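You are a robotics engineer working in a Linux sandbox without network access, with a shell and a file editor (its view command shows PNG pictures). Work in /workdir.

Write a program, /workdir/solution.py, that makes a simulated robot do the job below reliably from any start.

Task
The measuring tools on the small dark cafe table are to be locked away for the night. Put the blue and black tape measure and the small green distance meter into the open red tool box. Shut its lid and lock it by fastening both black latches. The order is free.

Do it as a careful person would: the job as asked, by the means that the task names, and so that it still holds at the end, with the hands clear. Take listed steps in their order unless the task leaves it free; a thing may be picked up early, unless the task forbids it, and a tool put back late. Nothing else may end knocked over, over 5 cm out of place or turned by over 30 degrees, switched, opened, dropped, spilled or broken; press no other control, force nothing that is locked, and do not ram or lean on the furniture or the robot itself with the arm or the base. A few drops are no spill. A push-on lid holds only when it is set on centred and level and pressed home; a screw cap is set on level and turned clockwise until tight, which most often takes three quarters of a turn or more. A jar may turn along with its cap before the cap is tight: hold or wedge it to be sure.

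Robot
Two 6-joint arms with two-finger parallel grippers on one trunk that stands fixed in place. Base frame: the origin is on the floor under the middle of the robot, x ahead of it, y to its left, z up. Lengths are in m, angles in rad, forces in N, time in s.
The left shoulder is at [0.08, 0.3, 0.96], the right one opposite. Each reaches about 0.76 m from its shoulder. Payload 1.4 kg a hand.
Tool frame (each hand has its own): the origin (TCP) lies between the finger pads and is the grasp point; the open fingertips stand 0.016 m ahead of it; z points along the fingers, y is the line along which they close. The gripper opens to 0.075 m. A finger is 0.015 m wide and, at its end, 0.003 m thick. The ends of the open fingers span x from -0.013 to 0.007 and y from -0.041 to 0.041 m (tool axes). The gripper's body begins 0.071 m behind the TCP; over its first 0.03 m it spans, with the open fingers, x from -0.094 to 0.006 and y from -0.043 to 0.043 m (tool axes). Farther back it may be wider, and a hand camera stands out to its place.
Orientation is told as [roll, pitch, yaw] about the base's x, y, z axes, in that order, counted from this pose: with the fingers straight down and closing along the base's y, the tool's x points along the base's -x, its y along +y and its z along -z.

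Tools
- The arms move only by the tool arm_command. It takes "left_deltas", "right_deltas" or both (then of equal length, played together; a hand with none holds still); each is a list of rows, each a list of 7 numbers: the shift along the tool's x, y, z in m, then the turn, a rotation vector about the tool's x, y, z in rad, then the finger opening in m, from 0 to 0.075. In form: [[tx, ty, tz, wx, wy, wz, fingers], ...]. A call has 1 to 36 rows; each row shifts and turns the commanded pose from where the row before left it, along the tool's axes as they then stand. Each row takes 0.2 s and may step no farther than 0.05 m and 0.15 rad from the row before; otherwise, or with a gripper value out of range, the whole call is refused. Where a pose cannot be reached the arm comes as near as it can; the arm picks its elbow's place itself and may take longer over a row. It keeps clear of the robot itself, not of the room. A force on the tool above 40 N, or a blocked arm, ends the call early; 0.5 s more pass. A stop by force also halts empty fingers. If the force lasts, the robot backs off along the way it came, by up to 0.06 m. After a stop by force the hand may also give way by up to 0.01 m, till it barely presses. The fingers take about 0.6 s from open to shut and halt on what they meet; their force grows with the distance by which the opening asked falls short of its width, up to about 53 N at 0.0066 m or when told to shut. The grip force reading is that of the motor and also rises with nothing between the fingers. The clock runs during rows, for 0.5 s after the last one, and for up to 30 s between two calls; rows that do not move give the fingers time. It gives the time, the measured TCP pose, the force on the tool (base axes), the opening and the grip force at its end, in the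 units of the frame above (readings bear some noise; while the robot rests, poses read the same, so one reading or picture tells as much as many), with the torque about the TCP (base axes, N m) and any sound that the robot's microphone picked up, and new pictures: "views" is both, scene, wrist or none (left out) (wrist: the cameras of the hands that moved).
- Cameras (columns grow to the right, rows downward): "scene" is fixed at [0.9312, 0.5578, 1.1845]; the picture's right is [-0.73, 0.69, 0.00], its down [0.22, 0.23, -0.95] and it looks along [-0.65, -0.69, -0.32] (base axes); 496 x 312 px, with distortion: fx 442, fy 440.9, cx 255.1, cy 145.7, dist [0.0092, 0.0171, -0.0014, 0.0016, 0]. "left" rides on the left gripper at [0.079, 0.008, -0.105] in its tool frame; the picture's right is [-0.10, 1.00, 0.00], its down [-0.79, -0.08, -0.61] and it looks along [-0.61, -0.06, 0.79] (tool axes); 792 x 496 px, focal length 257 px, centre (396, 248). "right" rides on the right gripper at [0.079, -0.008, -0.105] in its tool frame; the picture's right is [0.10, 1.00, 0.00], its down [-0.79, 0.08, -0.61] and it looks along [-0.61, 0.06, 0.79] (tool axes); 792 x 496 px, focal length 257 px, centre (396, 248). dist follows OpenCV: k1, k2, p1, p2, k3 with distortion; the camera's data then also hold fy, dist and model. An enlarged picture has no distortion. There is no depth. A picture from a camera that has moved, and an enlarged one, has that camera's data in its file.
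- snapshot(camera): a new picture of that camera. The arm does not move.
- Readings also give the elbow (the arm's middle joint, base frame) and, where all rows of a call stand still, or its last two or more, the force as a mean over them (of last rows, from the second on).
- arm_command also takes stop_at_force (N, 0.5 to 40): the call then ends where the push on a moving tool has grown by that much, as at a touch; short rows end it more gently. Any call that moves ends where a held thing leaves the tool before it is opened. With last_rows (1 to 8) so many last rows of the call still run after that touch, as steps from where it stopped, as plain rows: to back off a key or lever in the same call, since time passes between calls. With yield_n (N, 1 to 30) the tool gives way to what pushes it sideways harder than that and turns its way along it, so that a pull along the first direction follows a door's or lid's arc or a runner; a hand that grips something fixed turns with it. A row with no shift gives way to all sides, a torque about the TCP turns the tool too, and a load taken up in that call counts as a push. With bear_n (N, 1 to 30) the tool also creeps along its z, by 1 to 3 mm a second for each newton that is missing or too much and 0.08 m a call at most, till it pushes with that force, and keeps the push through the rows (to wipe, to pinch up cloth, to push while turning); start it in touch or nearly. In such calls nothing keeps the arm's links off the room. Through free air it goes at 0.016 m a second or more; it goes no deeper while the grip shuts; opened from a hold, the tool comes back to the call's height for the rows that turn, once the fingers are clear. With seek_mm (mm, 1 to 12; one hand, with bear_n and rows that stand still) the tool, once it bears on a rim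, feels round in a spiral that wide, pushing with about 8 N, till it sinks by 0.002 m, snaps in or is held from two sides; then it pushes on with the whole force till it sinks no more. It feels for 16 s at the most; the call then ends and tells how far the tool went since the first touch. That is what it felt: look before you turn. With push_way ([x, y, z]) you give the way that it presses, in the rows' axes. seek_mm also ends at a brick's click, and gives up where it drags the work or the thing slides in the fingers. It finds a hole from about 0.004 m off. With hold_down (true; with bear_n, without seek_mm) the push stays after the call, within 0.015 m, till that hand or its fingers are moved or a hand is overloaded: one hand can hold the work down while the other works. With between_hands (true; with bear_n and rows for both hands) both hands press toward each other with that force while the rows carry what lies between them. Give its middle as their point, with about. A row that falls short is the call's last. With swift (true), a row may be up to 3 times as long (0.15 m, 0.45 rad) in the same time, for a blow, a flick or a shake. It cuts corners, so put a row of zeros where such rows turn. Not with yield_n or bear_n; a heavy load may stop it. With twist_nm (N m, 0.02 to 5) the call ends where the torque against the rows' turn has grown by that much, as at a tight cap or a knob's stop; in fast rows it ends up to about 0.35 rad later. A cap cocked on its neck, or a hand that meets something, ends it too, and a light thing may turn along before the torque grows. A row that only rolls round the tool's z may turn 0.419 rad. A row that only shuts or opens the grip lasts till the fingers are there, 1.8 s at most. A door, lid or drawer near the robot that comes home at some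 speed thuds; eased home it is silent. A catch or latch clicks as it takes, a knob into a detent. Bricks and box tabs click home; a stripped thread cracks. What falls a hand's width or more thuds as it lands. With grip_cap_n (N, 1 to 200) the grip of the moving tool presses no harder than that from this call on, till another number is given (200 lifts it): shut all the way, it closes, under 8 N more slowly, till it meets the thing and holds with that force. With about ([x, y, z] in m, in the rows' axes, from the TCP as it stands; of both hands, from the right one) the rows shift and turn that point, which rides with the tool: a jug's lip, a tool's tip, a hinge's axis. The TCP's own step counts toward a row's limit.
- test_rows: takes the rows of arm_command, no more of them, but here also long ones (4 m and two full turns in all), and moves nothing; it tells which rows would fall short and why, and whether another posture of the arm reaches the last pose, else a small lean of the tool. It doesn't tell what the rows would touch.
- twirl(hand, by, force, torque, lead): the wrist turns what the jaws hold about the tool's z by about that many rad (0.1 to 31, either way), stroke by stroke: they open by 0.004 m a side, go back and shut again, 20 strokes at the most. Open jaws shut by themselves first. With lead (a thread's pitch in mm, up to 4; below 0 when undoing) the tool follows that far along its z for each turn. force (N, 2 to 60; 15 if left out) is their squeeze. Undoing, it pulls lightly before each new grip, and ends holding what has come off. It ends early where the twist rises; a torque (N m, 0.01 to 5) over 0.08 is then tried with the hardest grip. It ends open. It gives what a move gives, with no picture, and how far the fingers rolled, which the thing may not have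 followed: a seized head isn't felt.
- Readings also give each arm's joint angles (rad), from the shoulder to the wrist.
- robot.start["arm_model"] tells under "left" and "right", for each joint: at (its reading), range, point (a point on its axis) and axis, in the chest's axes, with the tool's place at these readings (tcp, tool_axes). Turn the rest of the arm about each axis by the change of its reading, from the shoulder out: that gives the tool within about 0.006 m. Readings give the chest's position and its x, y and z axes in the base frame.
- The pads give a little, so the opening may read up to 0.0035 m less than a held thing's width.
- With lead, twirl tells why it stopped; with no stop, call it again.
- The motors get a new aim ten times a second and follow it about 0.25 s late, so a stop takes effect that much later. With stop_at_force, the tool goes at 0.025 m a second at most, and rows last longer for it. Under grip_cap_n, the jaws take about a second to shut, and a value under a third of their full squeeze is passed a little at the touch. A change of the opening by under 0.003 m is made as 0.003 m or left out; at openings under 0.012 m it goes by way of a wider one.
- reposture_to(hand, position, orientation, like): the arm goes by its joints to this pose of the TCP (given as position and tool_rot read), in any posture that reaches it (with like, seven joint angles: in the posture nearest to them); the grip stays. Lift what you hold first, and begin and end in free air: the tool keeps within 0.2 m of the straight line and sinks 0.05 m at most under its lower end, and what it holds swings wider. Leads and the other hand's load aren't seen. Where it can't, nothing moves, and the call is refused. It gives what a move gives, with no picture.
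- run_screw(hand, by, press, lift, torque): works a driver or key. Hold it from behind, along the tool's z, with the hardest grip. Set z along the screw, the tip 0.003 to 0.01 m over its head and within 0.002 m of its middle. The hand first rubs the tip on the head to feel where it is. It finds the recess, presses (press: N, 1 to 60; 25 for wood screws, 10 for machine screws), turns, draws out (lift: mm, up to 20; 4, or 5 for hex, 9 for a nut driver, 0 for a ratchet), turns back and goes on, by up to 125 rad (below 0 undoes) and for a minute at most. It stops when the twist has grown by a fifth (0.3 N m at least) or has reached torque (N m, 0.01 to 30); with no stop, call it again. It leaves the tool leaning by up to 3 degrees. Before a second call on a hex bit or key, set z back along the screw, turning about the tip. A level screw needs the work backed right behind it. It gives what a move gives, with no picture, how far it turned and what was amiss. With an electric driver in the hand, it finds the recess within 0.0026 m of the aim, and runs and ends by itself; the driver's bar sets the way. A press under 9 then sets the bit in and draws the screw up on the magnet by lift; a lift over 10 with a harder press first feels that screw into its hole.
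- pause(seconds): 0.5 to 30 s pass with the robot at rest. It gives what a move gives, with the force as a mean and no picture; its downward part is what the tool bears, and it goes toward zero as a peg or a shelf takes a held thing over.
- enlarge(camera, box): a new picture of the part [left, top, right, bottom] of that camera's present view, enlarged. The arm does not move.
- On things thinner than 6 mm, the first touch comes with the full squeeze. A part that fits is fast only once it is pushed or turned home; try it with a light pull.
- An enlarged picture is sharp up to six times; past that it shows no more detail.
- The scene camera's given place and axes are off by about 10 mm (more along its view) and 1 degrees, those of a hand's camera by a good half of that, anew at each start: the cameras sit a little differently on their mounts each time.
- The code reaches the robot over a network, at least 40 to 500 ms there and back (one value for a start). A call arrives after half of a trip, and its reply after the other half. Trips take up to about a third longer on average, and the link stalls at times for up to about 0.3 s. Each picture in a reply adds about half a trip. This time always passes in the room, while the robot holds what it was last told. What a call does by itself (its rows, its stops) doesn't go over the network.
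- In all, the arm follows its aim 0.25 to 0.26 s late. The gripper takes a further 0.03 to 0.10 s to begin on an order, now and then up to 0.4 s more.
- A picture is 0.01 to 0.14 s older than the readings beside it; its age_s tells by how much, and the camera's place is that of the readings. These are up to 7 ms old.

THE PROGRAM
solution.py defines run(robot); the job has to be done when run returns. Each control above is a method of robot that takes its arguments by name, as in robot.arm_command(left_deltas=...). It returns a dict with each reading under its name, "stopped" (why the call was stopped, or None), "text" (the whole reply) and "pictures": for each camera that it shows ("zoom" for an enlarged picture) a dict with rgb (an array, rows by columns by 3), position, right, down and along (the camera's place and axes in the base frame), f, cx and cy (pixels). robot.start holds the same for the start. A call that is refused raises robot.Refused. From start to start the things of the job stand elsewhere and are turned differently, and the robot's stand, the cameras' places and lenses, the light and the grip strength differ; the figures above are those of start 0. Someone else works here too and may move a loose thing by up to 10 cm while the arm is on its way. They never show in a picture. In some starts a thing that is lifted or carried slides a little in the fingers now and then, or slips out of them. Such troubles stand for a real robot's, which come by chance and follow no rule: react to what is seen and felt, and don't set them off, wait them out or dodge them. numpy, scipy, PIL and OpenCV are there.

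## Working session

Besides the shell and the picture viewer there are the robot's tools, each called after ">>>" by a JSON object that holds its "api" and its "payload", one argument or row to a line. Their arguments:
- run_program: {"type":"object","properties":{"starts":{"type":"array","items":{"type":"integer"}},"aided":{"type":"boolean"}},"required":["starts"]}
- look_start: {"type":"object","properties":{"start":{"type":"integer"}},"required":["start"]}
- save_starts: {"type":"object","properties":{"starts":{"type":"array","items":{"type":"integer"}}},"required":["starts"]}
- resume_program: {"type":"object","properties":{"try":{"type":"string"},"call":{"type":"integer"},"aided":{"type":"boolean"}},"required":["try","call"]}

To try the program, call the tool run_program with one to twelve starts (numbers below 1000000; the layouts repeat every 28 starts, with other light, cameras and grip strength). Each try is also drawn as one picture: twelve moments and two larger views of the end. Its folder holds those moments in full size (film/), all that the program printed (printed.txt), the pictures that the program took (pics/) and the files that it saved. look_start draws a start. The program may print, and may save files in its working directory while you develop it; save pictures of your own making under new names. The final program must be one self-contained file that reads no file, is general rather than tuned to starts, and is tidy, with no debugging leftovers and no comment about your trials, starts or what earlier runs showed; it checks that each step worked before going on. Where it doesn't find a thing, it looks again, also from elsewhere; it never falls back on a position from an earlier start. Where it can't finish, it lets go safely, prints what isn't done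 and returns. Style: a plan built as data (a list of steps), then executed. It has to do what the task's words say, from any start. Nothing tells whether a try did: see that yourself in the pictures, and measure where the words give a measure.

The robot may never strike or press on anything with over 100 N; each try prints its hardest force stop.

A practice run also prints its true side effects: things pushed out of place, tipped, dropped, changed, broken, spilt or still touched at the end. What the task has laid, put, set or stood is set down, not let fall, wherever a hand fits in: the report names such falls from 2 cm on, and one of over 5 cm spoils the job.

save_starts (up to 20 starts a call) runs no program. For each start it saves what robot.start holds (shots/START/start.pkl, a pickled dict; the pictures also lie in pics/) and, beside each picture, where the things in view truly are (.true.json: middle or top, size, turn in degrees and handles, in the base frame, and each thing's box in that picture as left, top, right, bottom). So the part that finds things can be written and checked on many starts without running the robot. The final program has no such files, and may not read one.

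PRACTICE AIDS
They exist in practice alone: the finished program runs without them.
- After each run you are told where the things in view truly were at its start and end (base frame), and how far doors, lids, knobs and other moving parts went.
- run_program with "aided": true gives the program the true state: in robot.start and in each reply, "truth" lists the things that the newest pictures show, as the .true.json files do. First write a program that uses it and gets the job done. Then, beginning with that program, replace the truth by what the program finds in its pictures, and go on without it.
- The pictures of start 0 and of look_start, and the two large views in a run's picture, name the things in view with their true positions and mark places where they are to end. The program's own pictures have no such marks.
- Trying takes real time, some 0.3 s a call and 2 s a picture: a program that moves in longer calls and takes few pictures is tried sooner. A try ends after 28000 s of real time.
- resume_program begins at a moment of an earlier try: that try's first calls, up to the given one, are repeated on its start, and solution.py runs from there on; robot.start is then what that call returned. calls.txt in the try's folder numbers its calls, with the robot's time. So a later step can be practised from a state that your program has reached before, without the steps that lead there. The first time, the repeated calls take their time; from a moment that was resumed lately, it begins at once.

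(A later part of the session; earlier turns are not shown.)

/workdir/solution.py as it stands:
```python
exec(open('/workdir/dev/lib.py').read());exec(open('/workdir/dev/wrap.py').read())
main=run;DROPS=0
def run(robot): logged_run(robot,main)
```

>>> {"api": "run_program", "payload": {
  "starts": [115,118,124,135,57,58,60,61,63,65],
  "aided": true
}}

```text
start 115: the program ran to its end; ended at 266 s after 110 calls; force stops 0; side effects: none; picture: runs/025_start115/film.png
truly, at the start (base frame, m): tape measure middle [0.343, 0.064, 0.768], turned 92.0 degrees; laser distance meter middle [0.26, 0.006, 0.749], turned 61.0 degrees; red tool box lid middle [0.58, -0.198, 1.009], turned to 78.0 degrees (shut 0.0, open 100.0); red tool box first latch middle [0.442, 0.042, 0.863], turned to 80.0 degrees (shut 0.0, open 80.0); red tool box second latch middle [0.34, -0.06, 0.863], turned to 80.0 degrees (shut 0.0, open 80.0); work glove middle [0.579, 0.265, 0.764]; red tool box middle [0.495, -0.113, 0.81], turned -135.0 degrees; work glove middle [0.657, 0.344, 0.764]; measure key middle [0.273, -0.002, 0.768], slid to -0.0 (shut 0.0, open 0.004); chipboard offcut middle [0.697, 0.244, 0.743], turned 137.0 degrees; open screw box middle [0.68, 0.128, 0.809], turned 135.0 degrees; open screw box middle [0.784, 0.207, 0.804], turned -130.0 degrees
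truly, at the end (base frame, m): tape measure middle [0.562, -0.1, 0.774], turned 139.0 degrees; laser distance meter middle [0.495, -0.132, 0.755], turned -132.0 degrees; red tool box lid middle [0.501, -0.114, 0.911], turned to -0.0 degrees (shut 0.0, open 100.0); red tool box first latch middle [0.455, 0.026, 0.885], turned to 0.0 degrees (shut 0.0, open 80.0); red tool box second latch middle [0.358, -0.08, 0.885], turned to 0.0 degrees (shut 0.0, open 80.0); black flask middle [0.472, -0.745, 1.015], turned 135.0 degrees; work glove middle [0.579, 0.265, 0.764]; red tool box middle [0.501, -0.114, 0.81], turned -133.0 degrees
truly, parts that move: red tool box lid turns from 0 (shut) to 100 (open) degrees: 78 at the start, -0 to 78.1 on the way, -0 at the end; red tool box first latch turns from 0 (shut) to 80 (open) degrees: 80 at the start, -0 to 80 on the way, 0 at the end; red tool box second latch turns from 0 (shut) to 80 (open) degrees: 80 at the start, -0 to 80 on the way, 0 at the end; measure key slides from 0 (shut) to 4 (open) mm: -0 at the start, -0 to -0 on the way, -0 at the end
Both tools are in the box, its lid is shut and both latches are fastened.

start 118: the program did not end by itself; ended at 235 s after 108 calls; force stops 0; side effects: red case lid is still touched; picture: runs/025_start118/film.png
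truly, at the start (base frame, m): tape measure middle [0.345, 0.036, 0.768], turned 120.0 degrees; laser distance meter middle [0.301, 0.152, 0.749], turned -16.0 degrees; red tool box lid middle [0.58, -0.198, 1.009], turned to 78.0 degrees (shut 0.0, open 100.0); red tool box first latch middle [0.442, 0.042, 0.863], turned to 80.0 degrees (shut 0.0, open 80.0); red tool box second latch middle [0.34, -0.06, 0.863], turned to 80.0 degrees (shut 0.0, open 80.0); work glove middle [0.579, 0.265, 0.764]; measure key middle [0.296, 0.138, 0.768], slid to -0.0 (shut 0.0, open 0.004); red tool box middle [0.495, -0.113, 0.81], turned -135.0 degrees; work glove middle [0.657, 0.344, 0.764]; chipboard offcut middle [0.697, 0.244, 0.743], turned 137.0 degrees; open screw box middle [0.68, 0.128, 0.809], turned 135.0 degrees; open screw box middle [0.784, 0.207, 0.804], turned -130.0 degrees
truly, at the end (base frame, m): red tool box lid middle [0.504, -0.109, 0.911], turned to -0.0 degrees (shut 0.0, open 100.0); red tool box first latch middle [0.453, 0.034, 0.883], turned to 14.8 degrees (shut 0.0, open 80.0); red tool box middle [0.504, -0.109, 0.81], turned -132.0 degrees; work glove middle [0.579, 0.265, 0.764]; open screw box middle [0.68, 0.128, 0.809], turned 135.0 degrees; masking tape roll middle [0.771, -0.431, 0.924], turned 135.0 degrees; masking tape roll middle [0.771, -0.431, 0.888], turned 135.0 degrees; chipboard offcut middle [0.697, 0.244, 0.743], turned 137.0 degrees; work glove middle [0.657, 0.344, 0.764]; open screw box middle [0.784, 0.207, 0.804], turned -130.0 degrees; screw box middle [0.983, -0.247, 0.918], turned 138.0 degrees; screw box middle [0.983, -0.247, 1.013], turned 133.0 degrees
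truly, parts that move: red tool box lid turns from 0 (shut) to 100 (open) degrees: 78 at the start, -0 to 78 on the way, -0 at the end; red tool box first latch turns from 0 (shut) to 80 (open) degrees: 80 at the start, 14.8 to 80 on the way, 14.8 at the end; red tool box second latch turns from 0 (shut) to 80 (open) degrees: 80 at the start, 80 to 80 on the way, 80 at the end; measure key slides from 0 (shut) to 4 (open) mm: -0 at the start, -0 to -0 on the way, -0 at the end
put the tape measure into the box: the tape measure slipped out

start 124: the program ran to its end; ended at 252 s after 116 calls; force stops 0; side effects: none; picture: runs/025_start124/film.png
truly, at the start (base frame, m): tape measure middle [0.372, 0.067, 0.768], turned -116.0 degrees; laser distance meter middle [0.34, 0.177, 0.749], turned 161.0 degrees; red tool box lid middle [0.58, -0.198, 1.009], turned to 78.0 degrees (shut 0.0, open 100.0); red tool box first latch middle [0.442, 0.042, 0.863], turned to 80.0 degrees (shut 0.0, open 80.0); red tool box second latch middle [0.34, -0.06, 0.863], turned to 80.0 degrees (shut 0.0, open 80.0); measure key middle [0.345, 0.192, 0.768], slid to -0.0 (shut 0.0, open 0.004); work glove middle [0.579, 0.265, 0.764]; red tool box middle [0.495, -0.113, 0.81], turned -135.0 degrees; work glove middle [0.657, 0.344, 0.764]; chipboard offcut middle [0.697, 0.244, 0.743], turned 137.0 degrees; open screw box middle [0.68, 0.128, 0.809], turned 135.0 degrees; open screw box middle [0.784, 0.207, 0.804], turned -130.0 degrees
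truly, at the end (base frame, m): tape measure middle [0.501, -0.06, 0.774], turned 45.0 degrees; laser distance meter middle [0.548, -0.108, 0.755], turned -47.0 degrees; red tool box lid middle [0.504, -0.109, 0.911], turned to -0.0 degrees (shut 0.0, open 100.0); red tool box first latch middle [0.457, 0.03, 0.885], turned to 0.0 degrees (shut 0.0, open 80.0); red tool box second latch middle [0.361, -0.076, 0.885], turned to 0.0 degrees (shut 0.0, open 80.0); black flask middle [0.472, -0.745, 1.015], turned 135.0 degrees; work glove middle [0.579, 0.265, 0.764]; red tool box middle [0.504, -0.11, 0.81], turned -132.0 degrees
truly, parts that move: red tool box lid turns from 0 (shut) to 100 (open) degrees: 78 at the start, -0 to 78 on the way, -0 at the end; red tool box first latch turns from 0 (shut) to 80 (open) degrees: 80 at the start, 0 to 80 on the way, 0 at the end; red tool box second latch turns from 0 (shut) to 80 (open) degrees: 80 at the start, -0 to 80 on the way, 0 at the end; measure key slides from 0 (shut) to 4 (open) mm: -0 at the start, -0 to -0 on the way, -0 at the end
Both tools are in the box, its lid is shut and both latches are fastened.

start 135: the program ran to its end; ended at 227 s after 111 calls; force stops 0; side effects: none; picture: runs/025_start135/film.png
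truly, at the start (base frame, m): tape measure middle [0.285, -0.016, 0.768], turned -67.0 degrees; laser distance meter middle [0.4, 0.095, 0.749], turned -98.0 degrees; red tool box lid middle [0.58, -0.198, 1.009], turned to 78.0 degrees (shut 0.0, open 100.0); red tool box first latch middle [0.442, 0.042, 0.863], turned to 80.0 degrees (shut 0.0, open 80.0); red tool box second latch middle [0.34, -0.06, 0.863], turned to 80.0 degrees (shut 0.0, open 80.0); work glove middle [0.579, 0.265, 0.764]; measure key middle [0.385, 0.097, 0.768], slid to -0.0 (shut 0.0, open 0.004); red tool box middle [0.495, -0.113, 0.81], turned -135.0 degrees; work glove middle [0.657, 0.344, 0.764]; chipboard offcut middle [0.697, 0.244, 0.743], turned 137.0 degrees; open screw box middle [0.68, 0.128, 0.809], turned 135.0 degrees; open screw box middle [0.784, 0.207, 0.804], turned -130.0 degrees
truly, at the end (base frame, m): tape measure middle [0.472, -0.146, 0.774], turned -45.0 degrees; laser distance meter middle [0.562, -0.102, 0.755], turned -130.0 degrees; red tool box lid middle [0.495, -0.113, 0.911], turned to -0.0 degrees (shut 0.0, open 100.0); red tool box first latch middle [0.455, 0.028, 0.885], turned to 0.0 degrees (shut 0.0, open 80.0); red tool box second latch middle [0.353, -0.073, 0.885], turned to 0.0 degrees (shut 0.0, open 80.0); black flask middle [0.472, -0.745, 1.015], turned 135.0 degrees; red tool box middle [0.495, -0.113, 0.81], turned -135.0 degrees; work glove middle [0.579, 0.265, 0.764]
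truly, parts that move: red tool box lid turns from 0 (shut) to 100 (open) degrees: 78 at the start, -0 to 78 on the way, -0 at the end; red tool box first latch turns from 0 (shut) to 80 (open) degrees: 80 at the start, -0 to 80 on the way, 0 at the end; red tool box second latch turns from 0 (shut) to 80 (open) degrees: 80 at the start, -0 to 80 on the way, 0 at the end; measure key slides from 0 (shut) to 4 (open) mm: -0 at the start, -0 to -0 on the way, -0 at the end
Both tools are in the box, its lid is shut and both latches are fastened.

start 57: the program ran to its end; ended at 277 s after 117 calls; force stops 0; side effects: none; picture: runs/025_start57/film.png
truly, at the start (base frame, m): tape measure middle [0.317, 0.025, 0.768], turned -19.0 degrees; laser distance meter middle [0.398, 0.165, 0.749], turned -3.0 degrees; red tool box lid middle [0.615, -0.162, 1.009], turned to 78.0 degrees (shut 0.0, open 100.0); red tool box first latch middle [0.477, 0.077, 0.863], turned to 80.0 degrees (shut 0.0, open 80.0); red tool box second latch middle [0.375, -0.024, 0.863], turned to 80.0 degrees (shut 0.0, open 80.0); measure key middle [0.397, 0.15, 0.768], slid to -0.0 (shut 0.0, open 0.004); work glove middle [0.614, 0.3, 0.764]; red tool box middle [0.53, -0.078, 0.81], turned -135.0 degrees; work glove middle [0.692, 0.379, 0.764]; open screw box middle [0.715, 0.164, 0.809], turned 135.0 degrees; chipboard offcut middle [0.732, 0.279, 0.743], turned 137.0 degrees; masking tape roll middle [0.806, -0.396, 0.924], turned 135.0 degrees; open screw box middle [0.82, 0.242, 0.804], turned -130.0 degrees; black flask middle [0.507, -0.709, 1.015], turned 135.0 degrees; crumpled cloth middle [0.723, -0.595, 0.902], turned 165.0 degrees
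truly, at the end (base frame, m): tape measure middle [0.525, 0.0, 0.774], turned 96.0 degrees; red tool box lid middle [0.53, -0.077, 0.911], turned to -0.0 degrees (shut 0.0, open 100.0); red tool box first latch middle [0.49, 0.064, 0.885], turned to 0.0 degrees (shut 0.0, open 80.0); red tool box second latch middle [0.389, -0.038, 0.885], turned to 0.0 degrees (shut 0.0, open 80.0); black flask middle [0.507, -0.709, 1.015], turned 135.0 degrees
truly, parts that move: red tool box lid turns from 0 (shut) to 100 (open) degrees: 78 at the start, -0 to 78 on the way, -0 at the end; red tool box first latch turns from 0 (shut) to 80 (open) degrees: 80 at the start, -0 to 80 on the way, 0 at the end; red tool box second latch turns from 0 (shut) to 80 (open) degrees: 80 at the start, -0 to 80 on the way, 0 at the end; measure key slides from 0 (shut) to 4 (open) mm: -0 at the start, -0 to -0 on the way, -0 at the end
Both tools are in the box, its lid is shut and both latches are fastened.

start 58: the program ran to its end; ended at 403 s after 161 calls; force stops 0; side effects: none; picture: runs/025_start58/film.png
truly, at the start (base frame, m): tape measure middle [0.497, 0.069, 0.768], turned -116.0 degrees; laser distance meter middle [0.438, 0.132, 0.749], turned -55.0 degrees; red tool box lid middle [0.686, -0.162, 1.009], turned to 78.0 degrees (shut 0.0, open 100.0); red tool box first latch middle [0.548, 0.077, 0.863], turned to 80.0 degrees (shut 0.0, open 80.0); red tool box second latch middle [0.446, -0.024, 0.863], turned to 80.0 degrees (shut 0.0, open 80.0); measure key middle [0.426, 0.123, 0.768], slid to -0.0 (shut 0.0, open 0.004); work glove middle [0.685, 0.3, 0.764]; red tool box middle [0.601, -0.078, 0.81], turned -135.0 degrees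; work glove middle [0.763, 0.379, 0.764]; open screw box middle [0.786, 0.164, 0.809], turned 135.0 degrees; chipboard offcut middle [0.803, 0.279, 0.743], turned 137.0 degrees
truly, at the end (base frame, m): laser distance meter middle [0.657, -0.069, 0.755], turned -129.0 degrees; red tool box lid middle [0.601, -0.077, 0.911], turned to -0.0 degrees (shut 0.0, open 100.0); red tool box first latch middle [0.561, 0.064, 0.885], turned to 0.0 degrees (shut 0.0, open 80.0); red tool box second latch middle [0.459, -0.038, 0.885], turned to 0.1 degrees (shut 0.0, open 80.0)
truly, parts that move: red tool box lid turns from 0 (shut) to 100 (open) degrees: 78 at the start, -0 to 78 on the way, -0 at the end; red tool box first latch turns from 0 (shut) to 80 (open) degrees: 80 at the start, 0 to 80 on the way, 0 at the end; red tool box second latch turns from 0 (shut) to 80 (open) degrees: 80 at the start, 0.1 to 80 on the way, 0.1 at the end; measure key slides from 0 (shut) to 4 (open) mm: -0 at the start, -0 to -0 on the way, -0 at the end
Both tools are in the box, its lid is shut and both latches are fastened.

start 60: the program ran to its end; ended at 372 s after 163 calls; force stops 0; side effects: none; picture: runs/025_start60/film.png
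truly, at the start (base frame, m): tape measure middle [0.312, 0.024, 0.768], turned -160.0 degrees; laser distance meter middle [0.39, 0.214, 0.749], turned -103.0 degrees; red tool box lid middle [0.615, -0.162, 1.009], turned to 78.0 degrees (shut 0.0, open 100.0); red tool box first latch middle [0.477, 0.077, 0.863], turned to 80.0 degrees (shut 0.0, open 80.0); red tool box second latch middle [0.375, -0.024, 0.863], turned to 80.0 degrees (shut 0.0, open 80.0); measure key middle [0.375, 0.218, 0.768], slid to -0.0 (shut 0.0, open 0.004); work glove middle [0.614, 0.3, 0.764]; red tool box middle [0.53, -0.078, 0.81], turned -135.0 degrees; work glove middle [0.692, 0.379, 0.764]; open screw box middle [0.715, 0.164, 0.809], turned 135.0 degrees; chipboard offcut middle [0.732, 0.279, 0.743], turned 137.0 degrees; open screw box middle [0.82, 0.242, 0.804], turned -130.0 degrees; black flask middle [0.507, -0.709, 1.015], turned 135.0 degrees; crumpled cloth middle [0.723, -0.595, 0.902], turned 165.0 degrees
truly, at the end (base frame, m): tape measure middle [0.551, -0.015, 0.774], turned -139.0 degrees; red tool box lid middle [0.53, -0.077, 0.911], turned to -0.0 degrees (shut 0.0, open 100.0); red tool box first latch middle [0.49, 0.064, 0.885], turned to 0.0 degrees (shut 0.0, open 80.0); red tool box second latch middle [0.389, -0.038, 0.885], turned to 0.0 degrees (shut 0.0, open 80.0); black flask middle [0.507, -0.709, 1.015], turned 135.0 degrees
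truly, parts that move: red tool box lid turns from 0 (shut) to 100 (open) degrees: 78 at the start, -0 to 78 on the way, -0 at the end; red tool box first latch turns from 0 (shut) to 80 (open) degrees: 80 at the start, -0 to 80 on the way, 0 at the end; red tool box second latch turns from 0 (shut) to 80 (open) degrees: 80 at the start, -0 to 80 on the way, 0 at the end; measure key slides from 0 (shut) to 4 (open) mm: -0 at the start, -0 to -0 on the way, -0 at the end
put the tape measure into the box: the tape measure is no longer where it was
put the tape measure into the box: the tape measure is no longer where it was
put the tape measure into the box: the tape measure is no longer where it was
Both tools are in the box, its lid is shut and both latches are fastened.

start 61: the program ran to its end; ended at 239 s after 110 calls; force stops 0; side effects: none; picture: runs/025_start61/film.png
truly, at the start (base frame, m): tape measure middle [0.455, 0.045, 0.768], turned 155.0 degrees; laser distance meter middle [0.299, 0.001, 0.749], turned -135.0 degrees; red tool box lid middle [0.65, -0.198, 1.009], turned to 78.0 degrees (shut 0.0, open 100.0); red tool box first latch middle [0.512, 0.042, 0.863], turned to 80.0 degrees (shut 0.0, open 80.0); red tool box second latch middle [0.411, -0.06, 0.863], turned to 80.0 degrees (shut 0.0, open 80.0); red tool box middle [0.566, -0.113, 0.81], turned -135.0 degrees; work glove middle [0.65, 0.265, 0.764]; measure key middle [0.289, 0.011, 0.768], slid to -0.0 (shut 0.0, open 0.004); work glove middle [0.728, 0.344, 0.764]; chipboard offcut middle [0.767, 0.244, 0.743], turned 137.0 degrees; open screw box middle [0.751, 0.128, 0.809], turned 135.0 degrees
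truly, at the end (base frame, m): tape measure middle [0.556, -0.167, 0.774], turned 131.0 degrees; laser distance meter middle [0.603, -0.086, 0.755], turned 44.0 degrees; red tool box lid middle [0.566, -0.113, 0.911], turned to -0.0 degrees (shut 0.0, open 100.0); red tool box first latch middle [0.526, 0.029, 0.885], turned to 0.0 degrees (shut 0.0, open 80.0); red tool box second latch middle [0.424, -0.073, 0.885], turned to 0.0 degrees (shut 0.0, open 80.0)
truly, parts that move: red tool box lid turns from 0 (shut) to 100 (open) degrees: 78 at the start, -0 to 78 on the way, -0 at the end; red tool box first latch turns from 0 (shut) to 80 (open) degrees: 80 at the start, -0 to 80 on the way, 0 at the end; red tool box second latch turns from 0 (shut) to 80 (open) degrees: 80 at the start, -0 to 80 on the way, 0 at the end; measure key slides from 0 (shut) to 4 (open) mm: -0 at the start, -0 to -0 on the way, -0 at the end
Both tools are in the box, its lid is shut and both latches are fastened.

start 63: the program ran to its end; ended at 285 s after 114 calls; force stops 0; side effects: none; picture: runs/025_start63/film.png
truly, at the start (base frame, m): tape measure middle [0.321, 0.082, 0.768], turned -143.0 degrees; laser distance meter middle [0.348, 0.195, 0.749], turned -47.0 degrees; red tool box lid middle [0.615, -0.092, 1.009], turned to 78.0 degrees (shut 0.0, open 100.0); red tool box first latch middle [0.477, 0.148, 0.863], turned to 80.0 degrees (shut 0.0, open 80.0); red tool box second latch middle [0.375, 0.046, 0.863], turned to 80.0 degrees (shut 0.0, open 80.0); measure key middle [0.337, 0.185, 0.768], slid to -0.0 (shut 0.0, open 0.004); work glove middle [0.614, 0.371, 0.764]; red tool box middle [0.53, -0.007, 0.81], turned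 -135.0 degrees; open screw box middle [0.715, 0.235, 0.809], turned 135.0 degrees; work glove middle [0.692, 0.45, 0.764]; chipboard offcut middle [0.732, 0.35, 0.743], turned 137.0 degrees; black flask middle [0.507, -0.639, 1.015], turned 135.0 degrees; crumpled cloth middle [0.723, -0.524, 0.902], turned 165.0 degrees; open screw box middle [0.82, 0.313, 0.804], turned -130.0 degrees
truly, at the end (base frame, m): tape measure middle [0.53, -0.08, 0.774], turned 78.0 degrees; red tool box lid middle [0.53, -0.007, 0.911], turned to -0.0 degrees (shut 0.0, open 100.0); red tool box first latch middle [0.49, 0.135, 0.885], turned to 0.0 degrees (shut 0.0, open 80.0); red tool box second latch middle [0.389, 0.033, 0.885], turned to 0.0 degrees (shut 0.0, open 80.0); black flask middle [0.507, -0.639, 1.015], turned 135.0 degrees; work glove middle [0.614, 0.371, 0.764]
truly, parts that move: red tool box lid turns from 0 (shut) to 100 (open) degrees: 78 at the start, -0 to 78 on the way, -0 at the end; red tool box first latch turns from 0 (shut) to 80 (open) degrees: 80 at the start, -0 to 80 on the way, 0 at the end; red tool box second latch turns from 0 (shut) to 80 (open) degrees: 80 at the start, 0 to 80 on the way, 0 at the end; measure key slides from 0 (shut) to 4 (open) mm: -0 at the start, -0 to -0 on the way, -0 at the end
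Both tools are in the box, its lid is shut and both latches are fastened.

start 65: the program ran to its end; ended at 325 s after 137 calls; force stops 0; side effects: none; picture: runs/025_start65/film.png
truly, at the start (base frame, m): tape measure middle [0.319, 0.08, 0.768], turned 8.0 degrees; laser distance meter middle [0.381, 0.207, 0.749], turned 52.0 degrees; red tool box lid middle [0.65, -0.127, 1.009], turned to 78.0 degrees (shut 0.0, open 100.0); red tool box first latch middle [0.512, 0.113, 0.863], turned to 80.0 degrees (shut 0.0, open 80.0); red tool box second latch middle [0.411, 0.011, 0.863], turned to 80.0 degrees (shut 0.0, open 80.0); measure key middle [0.393, 0.198, 0.768], slid to -0.0 (shut 0.0, open 0.004); work glove middle [0.65, 0.335, 0.764]; red tool box middle [0.566, -0.042, 0.81], turned -135.0 degrees; work glove middle [0.728, 0.415, 0.764]; open screw box middle [0.751, 0.199, 0.809], turned 135.0 degrees; chipboard offcut middle [0.767, 0.315, 0.743], turned 137.0 degrees; black flask middle [0.542, -0.674, 1.015], turned 135.0 degrees; crumpled cloth middle [0.759, -0.559, 0.902], turned 165.0 degrees
truly, at the end (base frame, m): tape measure middle [0.589, 0.023, 0.774], turned -139.0 degrees; laser distance meter middle [0.551, -0.076, 0.755], turned 45.0 degrees; red tool box lid middle [0.565, -0.042, 0.911], turned to -0.0 degrees (shut 0.0, open 100.0); red tool box first latch middle [0.526, 0.099, 0.885], turned to 0.0 degrees (shut 0.0, open 80.0); red tool box second latch middle [0.424, -0.002, 0.885], turned to 0.0 degrees (shut 0.0, open 80.0); black flask middle [0.542, -0.674, 1.015], turned 135.0 degrees
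truly, parts that move: red tool box lid turns from 0 (shut) to 100 (open) degrees: 78 at the start, -0 to 78 on the way, -0 at the end; red tool box first latch turns from 0 (shut) to 80 (open) degrees: 80 at the start, -0 to 80 on the way, 0 at the end; red tool box second latch turns from 0 (shut) to 80 (open) degrees: 80 at the start, 0 to 80 on the way, 0 at the end; measure key slides from 0 (shut) to 4 (open) mm: -0 at the start, -0 to -0 on the way, -0 at the end
Both tools are in the box, its lid is shut and both latches are fastened.
```

```bash
cd /workdir && ls runs/025_start118; tail -5 runs/025_start118/calls.txt; cat runs/025_start118/printed.txt; python3 dev/sm.py 025 8 | cut -c1-175 | grep -A8 "start60\|start115\|start124\|start118" | head -40; sed -e 's/  */ /g' runs/025_start124/trace.txt | grep  "shut_lid\|MOVED" | cut -c1-150 | tail -10
```

```text
calls.txt
film
film.png
pics
printed.txt
solution.py
104 224.0 s arm_command
105 229.2 s arm_command
106 229.3 s snapshot
107 234.7 s arm_command
108 235.0 s snapshot
put the tape measure into the box: the tape measure slipped out
025_start60 calls 163 cpu 86 lllrrr tr0.29l tr0.45r tr0.30l tr0.20l tr0.31l sh0.90 tr0.63l pa0.56 | latch -2.0/0.1 -2.7/0.0 2.0/0.0 3.0/0.1 2.1/0.0 1.4/0.0 | maxe 10.0
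     #20 PRINT put the tape measure into the box: the tape measure is no longer where it was
     #26 discover t left True [0. 0.] at [258. 109. 33.] up2 err [-41. 3. 0.] -48
     #29 discover t right True [ 0.45 1175.67] at [226. 84. 33.] up2 err [-1. -1. 0.] 4
     #47 PRINT put the tape measure into the box: the tape measure is no longer where it was
     #63 discover t right True [ 0.42 1630.65] at [228. 123. 33.] up2 err [-30. -28. 0.] 48
     #67 discover t left True [ 0.57 1093.02] at [225. 83. 33.] up2 err [ 0. -1. 0.] -1
     #67 PRINT put the tape measure into the box: the tape measure is no longer where it was
025_start61 calls 110 cpu 59 lllrrr tr0.38r tr0.39r sh0.91 tr0.52r pa0.33 | latch -2.6/0.1 -2.5/0.0 2.5/0.0 1.5/0.1 0.7/0.0 1.6/0.0 | maxe 15.0
--
025_start115 calls 110 cpu 64 lllrrr tr0.42r tr0.44r sh1.37 tr0.95r pa0.42 | latch -1.4/0.1 -2.6/0.0 1.9/0.0 15.7/13.3 -1.9/0.0 1.8/0.0 | maxe 14.0
025_start124 calls 116 cpu 54 lllrrRr tr0.34l sh1.17 tr0.53l pa0.42 | latch 17.7/15.6 -2.4/0.1 2.2/0.1 4.7/0.1 3.7/0.0 1.4/0.0 | maxe 11.0
     #73 MOVED laser distance meter [8. 4. 0.] 3
025_start135 calls 111 cpu 61 lllrrr tr0.54r tr0.74r sh0.89 tr0.48r pa0.26 | latch 23.2/18.4 -4.1/0.0 1.8/0.0 3.4/0.1 1.9/0.0 1.7/0.0 | maxe 10.0
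#61 t119 l n30 p[22.86 40.37 98.26] F[2.6 1.5 0.9] o0.0486 <shut_lid>
#71 t144 r n21 p[ 45.56 -33.9 100.71] F[-4.7 4.3 1. ] o0.0749 <shut_lid>
#72 look right True [102. 0.78 7.17] box [ 496.99 -118.17 736.33] [134.96 78.48] <shut_lid/expect_no_change>
#73 t146 r n5 p[ 48.33 -31.41 100.69] F[-3.2 1. 0. ] o0.0749 <shut_lid> e[-1 1 0] 1
MOVED laser distance meter [8. 4. 0.] 3
#74 t148 r n6 p[ 51.13 -29.6 100.51] F[-7. -2.9 0. ] o0.0749 <shut_lid> e[-1 -9 -2] 1
#75 t155 r n33 p[ 43.1 -20.15 92.27] F[ 0.8 -1.3 -0.2] o0.0749 <shut_lid> e[ 0 -1 -8] 1
#76 t159 r n20 p[ 38.53 -25.14 93.82] F[-0.1 -0.3 1.3] o0.0749 heard: thud <shut_lid> e[ 5 -2 10] 3
#77 look right True [80. 0.61 1.89] box [ 502.84 -118.16 736.77] [136.97 -0.48] <shut_lid>
#78 look scene True [116. 0.99 6.03] box [ 505.19 -115.1 737.21] [137.24 -0.17] <shut_lid>
```

```bash
cd /workdir; for d in runs/025_start*; do echo $d $(stat -c '%y' $d/solution.py | cut -c12-19) $(stat -c '%y' $(ls $d/pics/*.png | head -1) | cut -c12-19) $(stat -c '%y' $(ls $d/pics/*.png | tail -1) | cut -c12-19) $(stat -c '%y' $d/film.png | cut -c12-19) $(ls $d/pics/*.png | wc -l); done; free -m; df -h /workdir /tmp | cat; du -sh runs; cat /sys/fs/cgroup/memory.max /sys/fs/cgroup/memory.events 2>/dev/null; dmesg 2>/dev/null | tail -5
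```

```text
runs/025_start115 11:40:21 00:00:00 00:00:00 00:00:00 34
runs/025_start118 11:39:21 00:00:00 00:00:00 00:00:00 39
runs/025_start124 11:39:43 00:00:00 00:00:00 00:00:00 37
runs/025_start135 11:39:43 00:00:00 00:00:00 00:00:00 34
runs/025_start57 11:39:21 00:00:00 00:00:00 00:00:00 36
runs/025_start58 11:41:27 00:00:00 00:00:00 00:00:00 50
runs/025_start60 11:41:58 00:00:00 00:00:00 00:00:00 55
runs/025_start61 11:41:13 00:00:00 00:00:00 00:00:00 34
runs/025_start63 11:40:27 00:00:00 00:00:00 00:00:00 37
runs/025_start65 11:41:13 00:00:00 00:00:00 00:00:00 45
               total        used        free      shared  buff/cache   available
Mem:            3984         346        2923          13         943        3637
Swap:              0           0           0
Filesystem      Size  Used Avail Use% Mounted on
/dev/vda        252G  8.5G   73G  11% /
/dev/vda        252G  8.5G   73G  11% /
5.6G	runs
```

```bash
cd /workdir; ls; wc -l src/*; cat src/f_job.py
```

```text
dev
pics
runs
shots
solution.py
src
src_bak_0828
start0
      0 src/__pycache__
    316 src/a_geom.py
    145 src/b_solid.py
    584 src/c_sight.py
    403 src/d_plan.py
    204 src/e_arms.py
    407 src/f_job.py
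     54 src/g_run.py
   2113 total


# ---------------------------------------------------------------- the skills

LID_HAND, LATCH_HAND = 'right', 'left'
LID_SHUT, LATCH_SHUT, LATCH_CATCH = 0.04, 0.055, 0.11
LATCH_FORCES = (6, 10, 14, 18)
MOST_SLIDE = 0.048


class Job:
    """The skills of which the plan is made; each ends with a look at what it has done."""

    def __init__(self, robot):
        self.world, self.troubles = World(robot.start), (Stuck, robot.Refused, np.linalg.LinAlgError)
        self.arms = Arms(robot, self.world)
        self.box_found = self.lid_seen_shut = False
        self.seen_packed, self.fastened, self.bearing = set(), set(), None

    # ---- finding things

    def find_box(self):
        """Look for the box with each camera and, failing that, draw the arms back for the next try."""
        for camera in ('scene',) + HANDS:
            picture = self.arms.snap(camera)
            self.box_found = self.world.find_box(picture)
            if self.box_found:
                self.notice(picture)
                return
        for hand in HANDS:
            self.arms.glide(hand, [AT_REST], 0.03)

    def holder(self, thing):
        return next((hand for hand, load in self.arms.loads.items() if load and load.thing is thing), None)

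    def notice(self, picture):
        """Bring what is known of the things on the table up to date with a picture."""
        for thing in self.world.things[::-1]:
            if not self.world.is_packed(thing) and not self.holder(thing):
                if thing.pose is None or self.world.confirm(thing, picture) is False:
                    self.world.discover(thing, picture)

    def locate(self, thing, picture):
        """Check a thing's place in a picture: True if seen, None if hidden, False if it is gone."""
        seen = None if thing.pose is None else self.world.confirm(thing, picture)
        if not seen and self.world.discover(thing, picture):
            seen = True
        if seen is False:
            thing.pose = None
            self.seen_packed.discard(thing)
        if seen and self.world.is_packed(thing):
            self.seen_packed.add(thing)
        return seen

    def look_from(self, hand, target, wish, opening=WIDE):
        """Take a hand's camera to where it sees a point well, and look."""
        arms = self.arms
        arms.rise(hand)
        arms.set_grip(hand, opening)
        arms.travel(hand, plan_look(self.world, hand, arms.travel_obstacles(hand), arms.joints(hand), target, wish))
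        return arms.look(hand)

    def survey(self, hand):
        """Look at the box with the wrist rolled in turn, till three pictures agree on how the arm stands."""
        world, arms, agreeing = self.world, self.arms, 0
        if self.is_surveyed(hand):
            return
        if self.is_surveyed(other_hand(hand)):
            arms.rest(other_hand(hand))
        for roll in (0.0, 1.2, -1.2, 0.6, -0.6) * 2:
            target = spot(world.box(), (0.2, 0, 0.03))
            picture = self.look_from(hand, target, lambda q, eyes: 2 * (q[:, 5] - roll) ** 2
                                     + 30 * (np.linalg.norm(eyes - target, axis=1) - 0.32) ** 2)
            if picture.at_odds:
                agreeing = 0
                world.forget_arm(hand)
                world.learn(picture)
            if picture.fitted:
                agreeing += 1
                self.notice(picture)
            if agreeing == 3:
                arms.surveyed.add(hand)
                return
        raise Stuck(f'the {hand} camera does not make out the box')

    def inspect(self, hand, thing):
        """Look closely at a thing, aslant at its side, and from elsewhere too if little of it shows."""
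        tried = []

        def wish(q, eyes):
            sight = eyes - thing.pose[:3, 3]
            aslant = np.abs(unit(sight) @ (thing.pose @ level_frame(thing)[0])[:3, 1])
            return (40 * (np.linalg.norm(sight, axis=1) - 0.24) ** 2 + 12 * (aslant - 0.55) ** 2
                    + sum(2 * np.exp(-np.linalg.norm(eyes - eye, axis=1) / 0.08) for eye in tried))

        while thing.pose is not None and len(tried) < 3:
            picture = self.look_from(hand, thing.pose[:3, 3], wish)
            if self.locate(thing, picture) and thing.plainly_seen:
                return
            tried.append(picture.eye[:3, 3])

    def find(self, thing, first_hand=HANDS[0]):
        """Look for a thing all over the table and in the box."""
        world, arms = self.world, self.arms
        if self.locate(thing, arms.look(first_hand)) or self.locate(thing, arms.look('scene')):
            return
        places = [(0.24, 0, 0.02), (0, 0, 0.03), (0.28, -0.15, 0.02), (0.28, 0.12, 0.02), (0.02, 0, 0.03),
                  (0.05, -0.19, 0.02), (0.05, 0.17, 0.02)]
        for hand in (first_hand, other_hand(first_hand)):
            arms.rest(other_hand(hand))
            self.survey(hand)
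            for place in places:
                target = spot(world.box(), place)
                above = target + DICE.normal(0, 0.06, 3) + 0.3 * Z
                if self.locate(thing, self.look_from(hand, target, lambda q, eyes: 20 * ((eyes - above) ** 2).sum(1))):
                    return
        thing.pose = None
        raise Stuck(f'the {thing.name} is not to be seen')

    # ---- packing

    def expect(self, thing, place):
        if thing.pose is None or not near(place, thing.pose, 0.02, 0.3):
            raise Stuck(f'the {thing.name} is no longer where it was')

    def expect_no_change(self, hand):
        """Look whether the box, its lid and what lies on the table are still as they were."""
        world, arms = self.world, self.arms
        box, lid = world.box(), world.lid
        places = {thing: thing.pose for thing in world.things if thing.pose is not None}
        picture = arms.look(hand)
        self.notice(picture if picture.fitted else arms.look('scene'))
        if not near(box, world.box(), 0.02, 0.1) or abs(world.lid - lid) > 0.1:
            raise Stuck('the box is no longer as it was')
        for thing, place in places.items():
            self.expect(thing, world.box() @ inverse(box) @ place)

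    def hover(self, hand, thing, pitch):
        """Bring the open hand over a thing; give the grasp, the way down in the thing's frame, the obstacles."""
        world, arms, first = self.world, self.arms, thing.pose
        for _ in range(3):
            planned = [t.pose for t in world.things]
            grasp = plan_grasps(world, hand, thing, arms.obstacles(hand, without=thing), [pitch])[0]
            if grasp.cost > CRAMPED:
                raise Stuck(f'the {hand} hand does not fit round the {thing.name}')
            arms.set_grip(hand, grasp.opening)
            obstacles = arms.obstacles(hand, without=thing) + [thing_obstacle(thing, 0.012)]
            descent = way_out(arms.body(hand), obstacles, grasp.posture, Z, 0.06, 0.03)[::-1]
            tools = inverse(thing.pose) @ world.arm(hand).forward(descent)
            arms.travel(hand, descent[0])
            picture = arms.look(hand)
            self.locate(thing, picture)
            self.expect(thing, first)
            self.notice(picture)
            if all(place is None or near(place, t.pose, 0.006, 0.12) for place, t in zip(planned, world.things)):
                break
        self.expect(thing, first)
        return grasp, tools, obstacles

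    def descend(self, hand, thing, tools, obstacles):
        """Lower the open fingers round a thing, and look after each stretch whether it is still there."""
        world, arms, first = self.world, self.arms, thing.pose
        for stretch in np.array_split(tools, math.ceil(len(tools) / 3)):
            postures = world.arm(hand).solve(thing.pose @ stretch)
            arms.follow(hand, postures, obstacles)
            self.locate(thing, arms.look(hand))
            self.expect(thing, first)
        arms.settle(hand, postures[-1])
        if not arms.is_at(hand, postures[-1], 0.012, 0.1):
            thing.pose = None
            raise Stuck(f'the fingers do not get round the {thing.name}')

    def take(self, thing):
        """Pick a thing up."""
        world, arms = self.world, self.arms
        transfer = plan_transfer(world, thing)
        while not self.is_surveyed(transfer.grasp.hand):
            self.survey(transfer.grasp.hand)
            transfer = plan_transfer(world, thing)
        hand, planned = transfer.grasp.hand, thing.pose
        arms.rest(other_hand(hand))
        if transfer.grasp.cost > TIGHT or not thing.coloured:
            self.inspect(hand, thing)
            self.expect(thing, planned)
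        arms.rise(hand)
        grasp, tools, obstacles = self.hover(hand, thing, transfer.grasp.pitch)
        self.descend(hand, thing, tools, obstacles)
        arms.set_grip(hand, 0.0)
        width = 2 * level_frame(thing)[1][1]
        if not width - 0.008 < arms.opening(hand) < width + 0.0065:
            arms.set_grip(hand, grasp.opening)
            thing.pose = None
            arms.surveyed.discard(hand)
            raise Stuck(f'the fingers missed the {thing.name}')
        arms.loads[hand] = Load(thing, grasp.hold, width, transfer.packer)

    def set_down(self, hand, setting, in_box):
        """Carry the held thing to a place, let the ground take its weight, and let go."""
        world, arms = self.world, self.arms
        thing, hold, width, _ = arms.loads[hand]
        obstacles = arms.obstacles(hand, hollow=in_box)
        descent = way_out(arms.body(hand), obstacles, setting.posture, Z, 0.17 if in_box else 0.04, 0.03)[::-1]
        tools = inverse(world.box()) @ world.arm(hand).forward(descent)
        arms.rise(hand, 0.04)
        arms.travel(hand, descent[0])
        self.expect_no_change(hand)
        descent = world.arm(hand).solve(world.box() @ tools)
        arms.follow(hand, descent, obstacles)
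        arms.sags[hand] = np.zeros(6)
        arms.glide(hand, descent[-1:], 0.005)
        if (arms.tool(hand) - world.box() @ tools[-1])[2, 3] > MOST_SLIDE:
            arms.loads[hand] = arms.loads[hand]._replace(packer=hand)
            for other in filter(world.is_packed, world.things):
                other.pose = None
            raise Stuck(f'the {thing.name} meets something on its way down')
        level, place = level_frame(thing)[0], arms.tool(hand) @ hold
        heading = math.atan2(*(place @ level)[1::-1, 0])
        thing.pose = thing.resting(world.box()[2, 3] + WALL * in_box, level[:3, :3].T, *place[:2, 3], heading)
        arms.loads[hand] = None
        arms.set_grip(hand, min(WIDE, width + 0.014))
        arms.rise(hand, 0.05)

    def put(self, hand):
        """Set the held thing down in the box or, to be taken anew, on the table."""
        world = self.world
        thing, hold, _, packer = self.arms.loads[hand]
        later = [t for t in world.things if t is not thing and t.pose is not None and not world.is_packed(t)]
        if packer:
            setting = plan_staging(world, hand, thing, hold, packer)
        elif later:
            setting = plan_sharing(world, hand, thing, hold, later[0])
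        else:
            setting = plan_packing(world, hand, thing, hold)
        self.set_down(hand, setting, not packer)
        self.locate(thing, self.arms.look(hand))

    def busy_hand(self):
        """The hand that is nearer to the box."""
        return min(HANDS, key=lambda hand: np.linalg.norm((self.arms.tool(hand) - self.world.box())[:3, 3]))

    def pack(self, thing):
        """Go on with packing a thing, from wherever it now is."""
        if not self.holder(thing):
            if thing.pose is None or self.world.is_packed(thing):
                self.find(thing, self.busy_hand())
            if self.world.is_packed(thing):
                return
            for other in self.world.things:
                if other.pose is None:
                    self.find(other, self.busy_hand())
            self.take(thing)
        self.put(self.holder(thing))

    # ---- locking

    def shut_lid(self):
        """Lower the lid between the open fingers and slip them out from under it."""
        world, arms, hand = self.world, self.arms, LID_HAND
        arms.rest(other_hand(hand))
        self.survey(hand)
        arms.rise(hand)
        arms.set_grip(hand, WIDE)
        if world.lid > 0.3:
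            stroke = plan_lowering(world, hand, arms.joints(other_hand(hand)))
            arms.travel(hand, stroke(world.lid - 0.05, 0.075))
            self.expect_no_change(hand)
            first = world.lid - 0.05
            for outs in ((0.04,), np.linspace(0.04, 0, 5)):
                arms.make_up(hand)
                arms.glide(hand, [stroke(first, out) for out in outs], 0.011)
            arms.glide(hand, [stroke(angle) for angle in np.linspace(first, 0.07, 40)], 0.012)
            world.unsettle(0.003, 0.07)
            arms.make_up(hand)
            arms.glide(hand, [stroke(0.03, out) for out in np.linspace(0, 0.07, 18)], 0.005)
            world.unsettle(0.003, 0.0)
            pictures = [arms.look(hand)]
        else:
            target = spot(world.box(), (BOX_HALF, BOX_HALF, BOX_HEIGHT))
            pictures = [self.look_from(hand, target, lambda q, eyes: 0.0)]
        pictures.append(arms.look('scene'))
        self.lid_seen_shut = any(picture.fitted for picture in pictures) and world.lid < LID_SHUT

    def steadying(self, push):
        """The force on the lid that keeps the box in its place against a push on a latch."""
        return self.world.box()[:3, :3] @ (1 + 0.55 * push, 0, -6 - 0.4 * push)

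    def hold_box(self):
        """Bear down on the lid with the shut fingertips."""
        world, arms, hand = self.world, self.arms, LID_HAND
        self.survey(LATCH_HAND)
        arms.rise(hand)
        arms.set_grip(hand, 0.0)
        stroke = plan_bearing(world, hand, arms.joints(other_hand(hand)))
        arms.travel(hand, stroke(0.05))
        arms.make_up(hand)
        arms.glide(hand, [stroke(0.002)], 0.01)
        self.bearing = stroke(-0.002)
        arms.strain({hand: self.bearing}, {hand: self.steadying(0)})
        world.unsettle(0.003)

    def is_holding(self):
        return (self.bearing is not None and self.arms.is_at(LID_HAND, self.bearing, 0.02, 0.2)
                and self.arms.reply[LID_HAND + '_force'][2] > 2)

    def release_box(self):
        if self.bearing is not None:
            bearing, self.bearing = self.bearing, None
            self.arms.strain({LID_HAND: bearing}, {LID_HAND: np.zeros(3)})
            self.arms.rise(LID_HAND, 0.04)

    def press_latch(self, stroke, push):
        """Set the fingertips on an upright latch, press it against the other hand, and draw back."""
        world, arms, hand = self.world, self.arms, LATCH_HAND
        arms.settle(hand, stroke(LATCH_CATCH, 0.03))
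        arms.make_up(hand)
        arms.glide(hand, [stroke(LATCH_CATCH, out) for out in (0.02, 0.01, 0)], 0.005)
        touching = {hand: arms.joints(hand), LID_HAND: self.bearing}
        for force in (push, 0):
            arms.strain(touching, {hand: -force * world.box()[:3, 0], LID_HAND: self.steadying(force)})
        arms.glide(hand, [stroke(LATCH_CATCH, 0.03)], 0.006)
        world.unsettle(0.002)

    def inspect_latch(self, side):
        """Look at a latch from the side, where a small lean shows; tell whether it showed."""
        target, (outward, across) = spot(self.world.box(), (0.13, side * 0.072, 0.15)), self.world.box()[:3, :2].T

        def wish(q, eyes):
            sight = unit(eyes - target)
            return (60 * (np.linalg.norm(eyes - target, axis=1) - 0.17) ** 2
                    + 20 * (sight @ outward - 0.58) ** 2 + 20 * (np.abs(sight @ across) - 0.8) ** 2)

        return self.world.measure_latch(self.look_from(LATCH_HAND, target, wish, 0.0), side)

    def fasten(self, side):
        """Swing a latch up with the fingertips, then press it ever harder till it is home."""
        world, arms, hand = self.world, self.arms, LATCH_HAND
        if not self.is_holding():
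            self.release_box()
            self.hold_box()
        arms.rise(hand)
        arms.set_grip(hand, 0.0)
        stroke, clicks = plan_latching(world, hand, arms.joints(LID_HAND), side), arms.clicks
        arms.travel(hand, stroke(1.8, 0.06))
        self.expect_no_change(hand)
        arms.make_up(hand)
        arms.glide(hand, [stroke(1.8, out) for out in (0.04, 0.02, 0)]
                   + [stroke(angle) for angle in np.linspace(1.8, LATCH_CATCH, 14)]
                   + [stroke(LATCH_CATCH, 0.03)], 0.008)
        world.latches[side] = LATCH_CATCH
        if world.measure_latch(arms.look(hand), side) and world.latches[side] > 0.55:
            raise Stuck('the latch did not swing up')
        for push in LATCH_FORCES:
            self.press_latch(stroke, push)
            seen = world.measure_latch(arms.look(hand), side)
            if arms.clicks > clicks or (seen and not LATCH_SHUT / 2 < world.latches[side] < 0.55):
                break
        arms.glide(hand, [stroke(LATCH_CATCH, 0.06)], 0.012)
        seen = self.inspect_latch(side)
        if world.latches[side] < LATCH_SHUT if seen else arms.clicks > clicks:
            self.fastened.add(side)

    def clear_hands(self):
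        self.release_box()
        for hand in HANDS:
            self.arms.rest(hand)

    # ---- checks

    def is_surveyed(self, hand):
        return hand in self.arms.surveyed

    def is_found(self, thing):
        return thing.pose is not None

    def is_stowed(self, thing):
        return thing in self.seen_packed

    def is_fastened(self, side):
        return side in self.fastened

    def hands_are_clear(self):
        return all(map(self.arms.is_resting, HANDS))

    # ---- mishaps

    def recover(self, afresh):
        """Get the empty hands out of tight places or, to begin afresh, all the way back; look at the box."""
        if not self.box_found:
            return
        for hand in (LATCH_HAND, LID_HAND):
            with suppress(*self.troubles):
                if afresh and hand == LID_HAND:
                    self.release_box()
                if not self.arms.loads[hand] and (hand != LID_HAND or self.bearing is None):
                    (self.arms.rest if afresh else self.arms.rise)(hand)
        self.arms.look('scene')

    def let_go(self):
        """Set down what is held, and draw both hands back."""
        for hand in HANDS:
            load = self.arms.loads[hand]
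            if load:
                with suppress(*self.troubles):
                    self.set_down(hand, plan_staging(self.world, hand, load.thing, load.hold, hand), False)
        if self.box_found:
            with suppress(*self.troubles):
                self.clear_hands()wc: src/__pycache__: Is a directory
```

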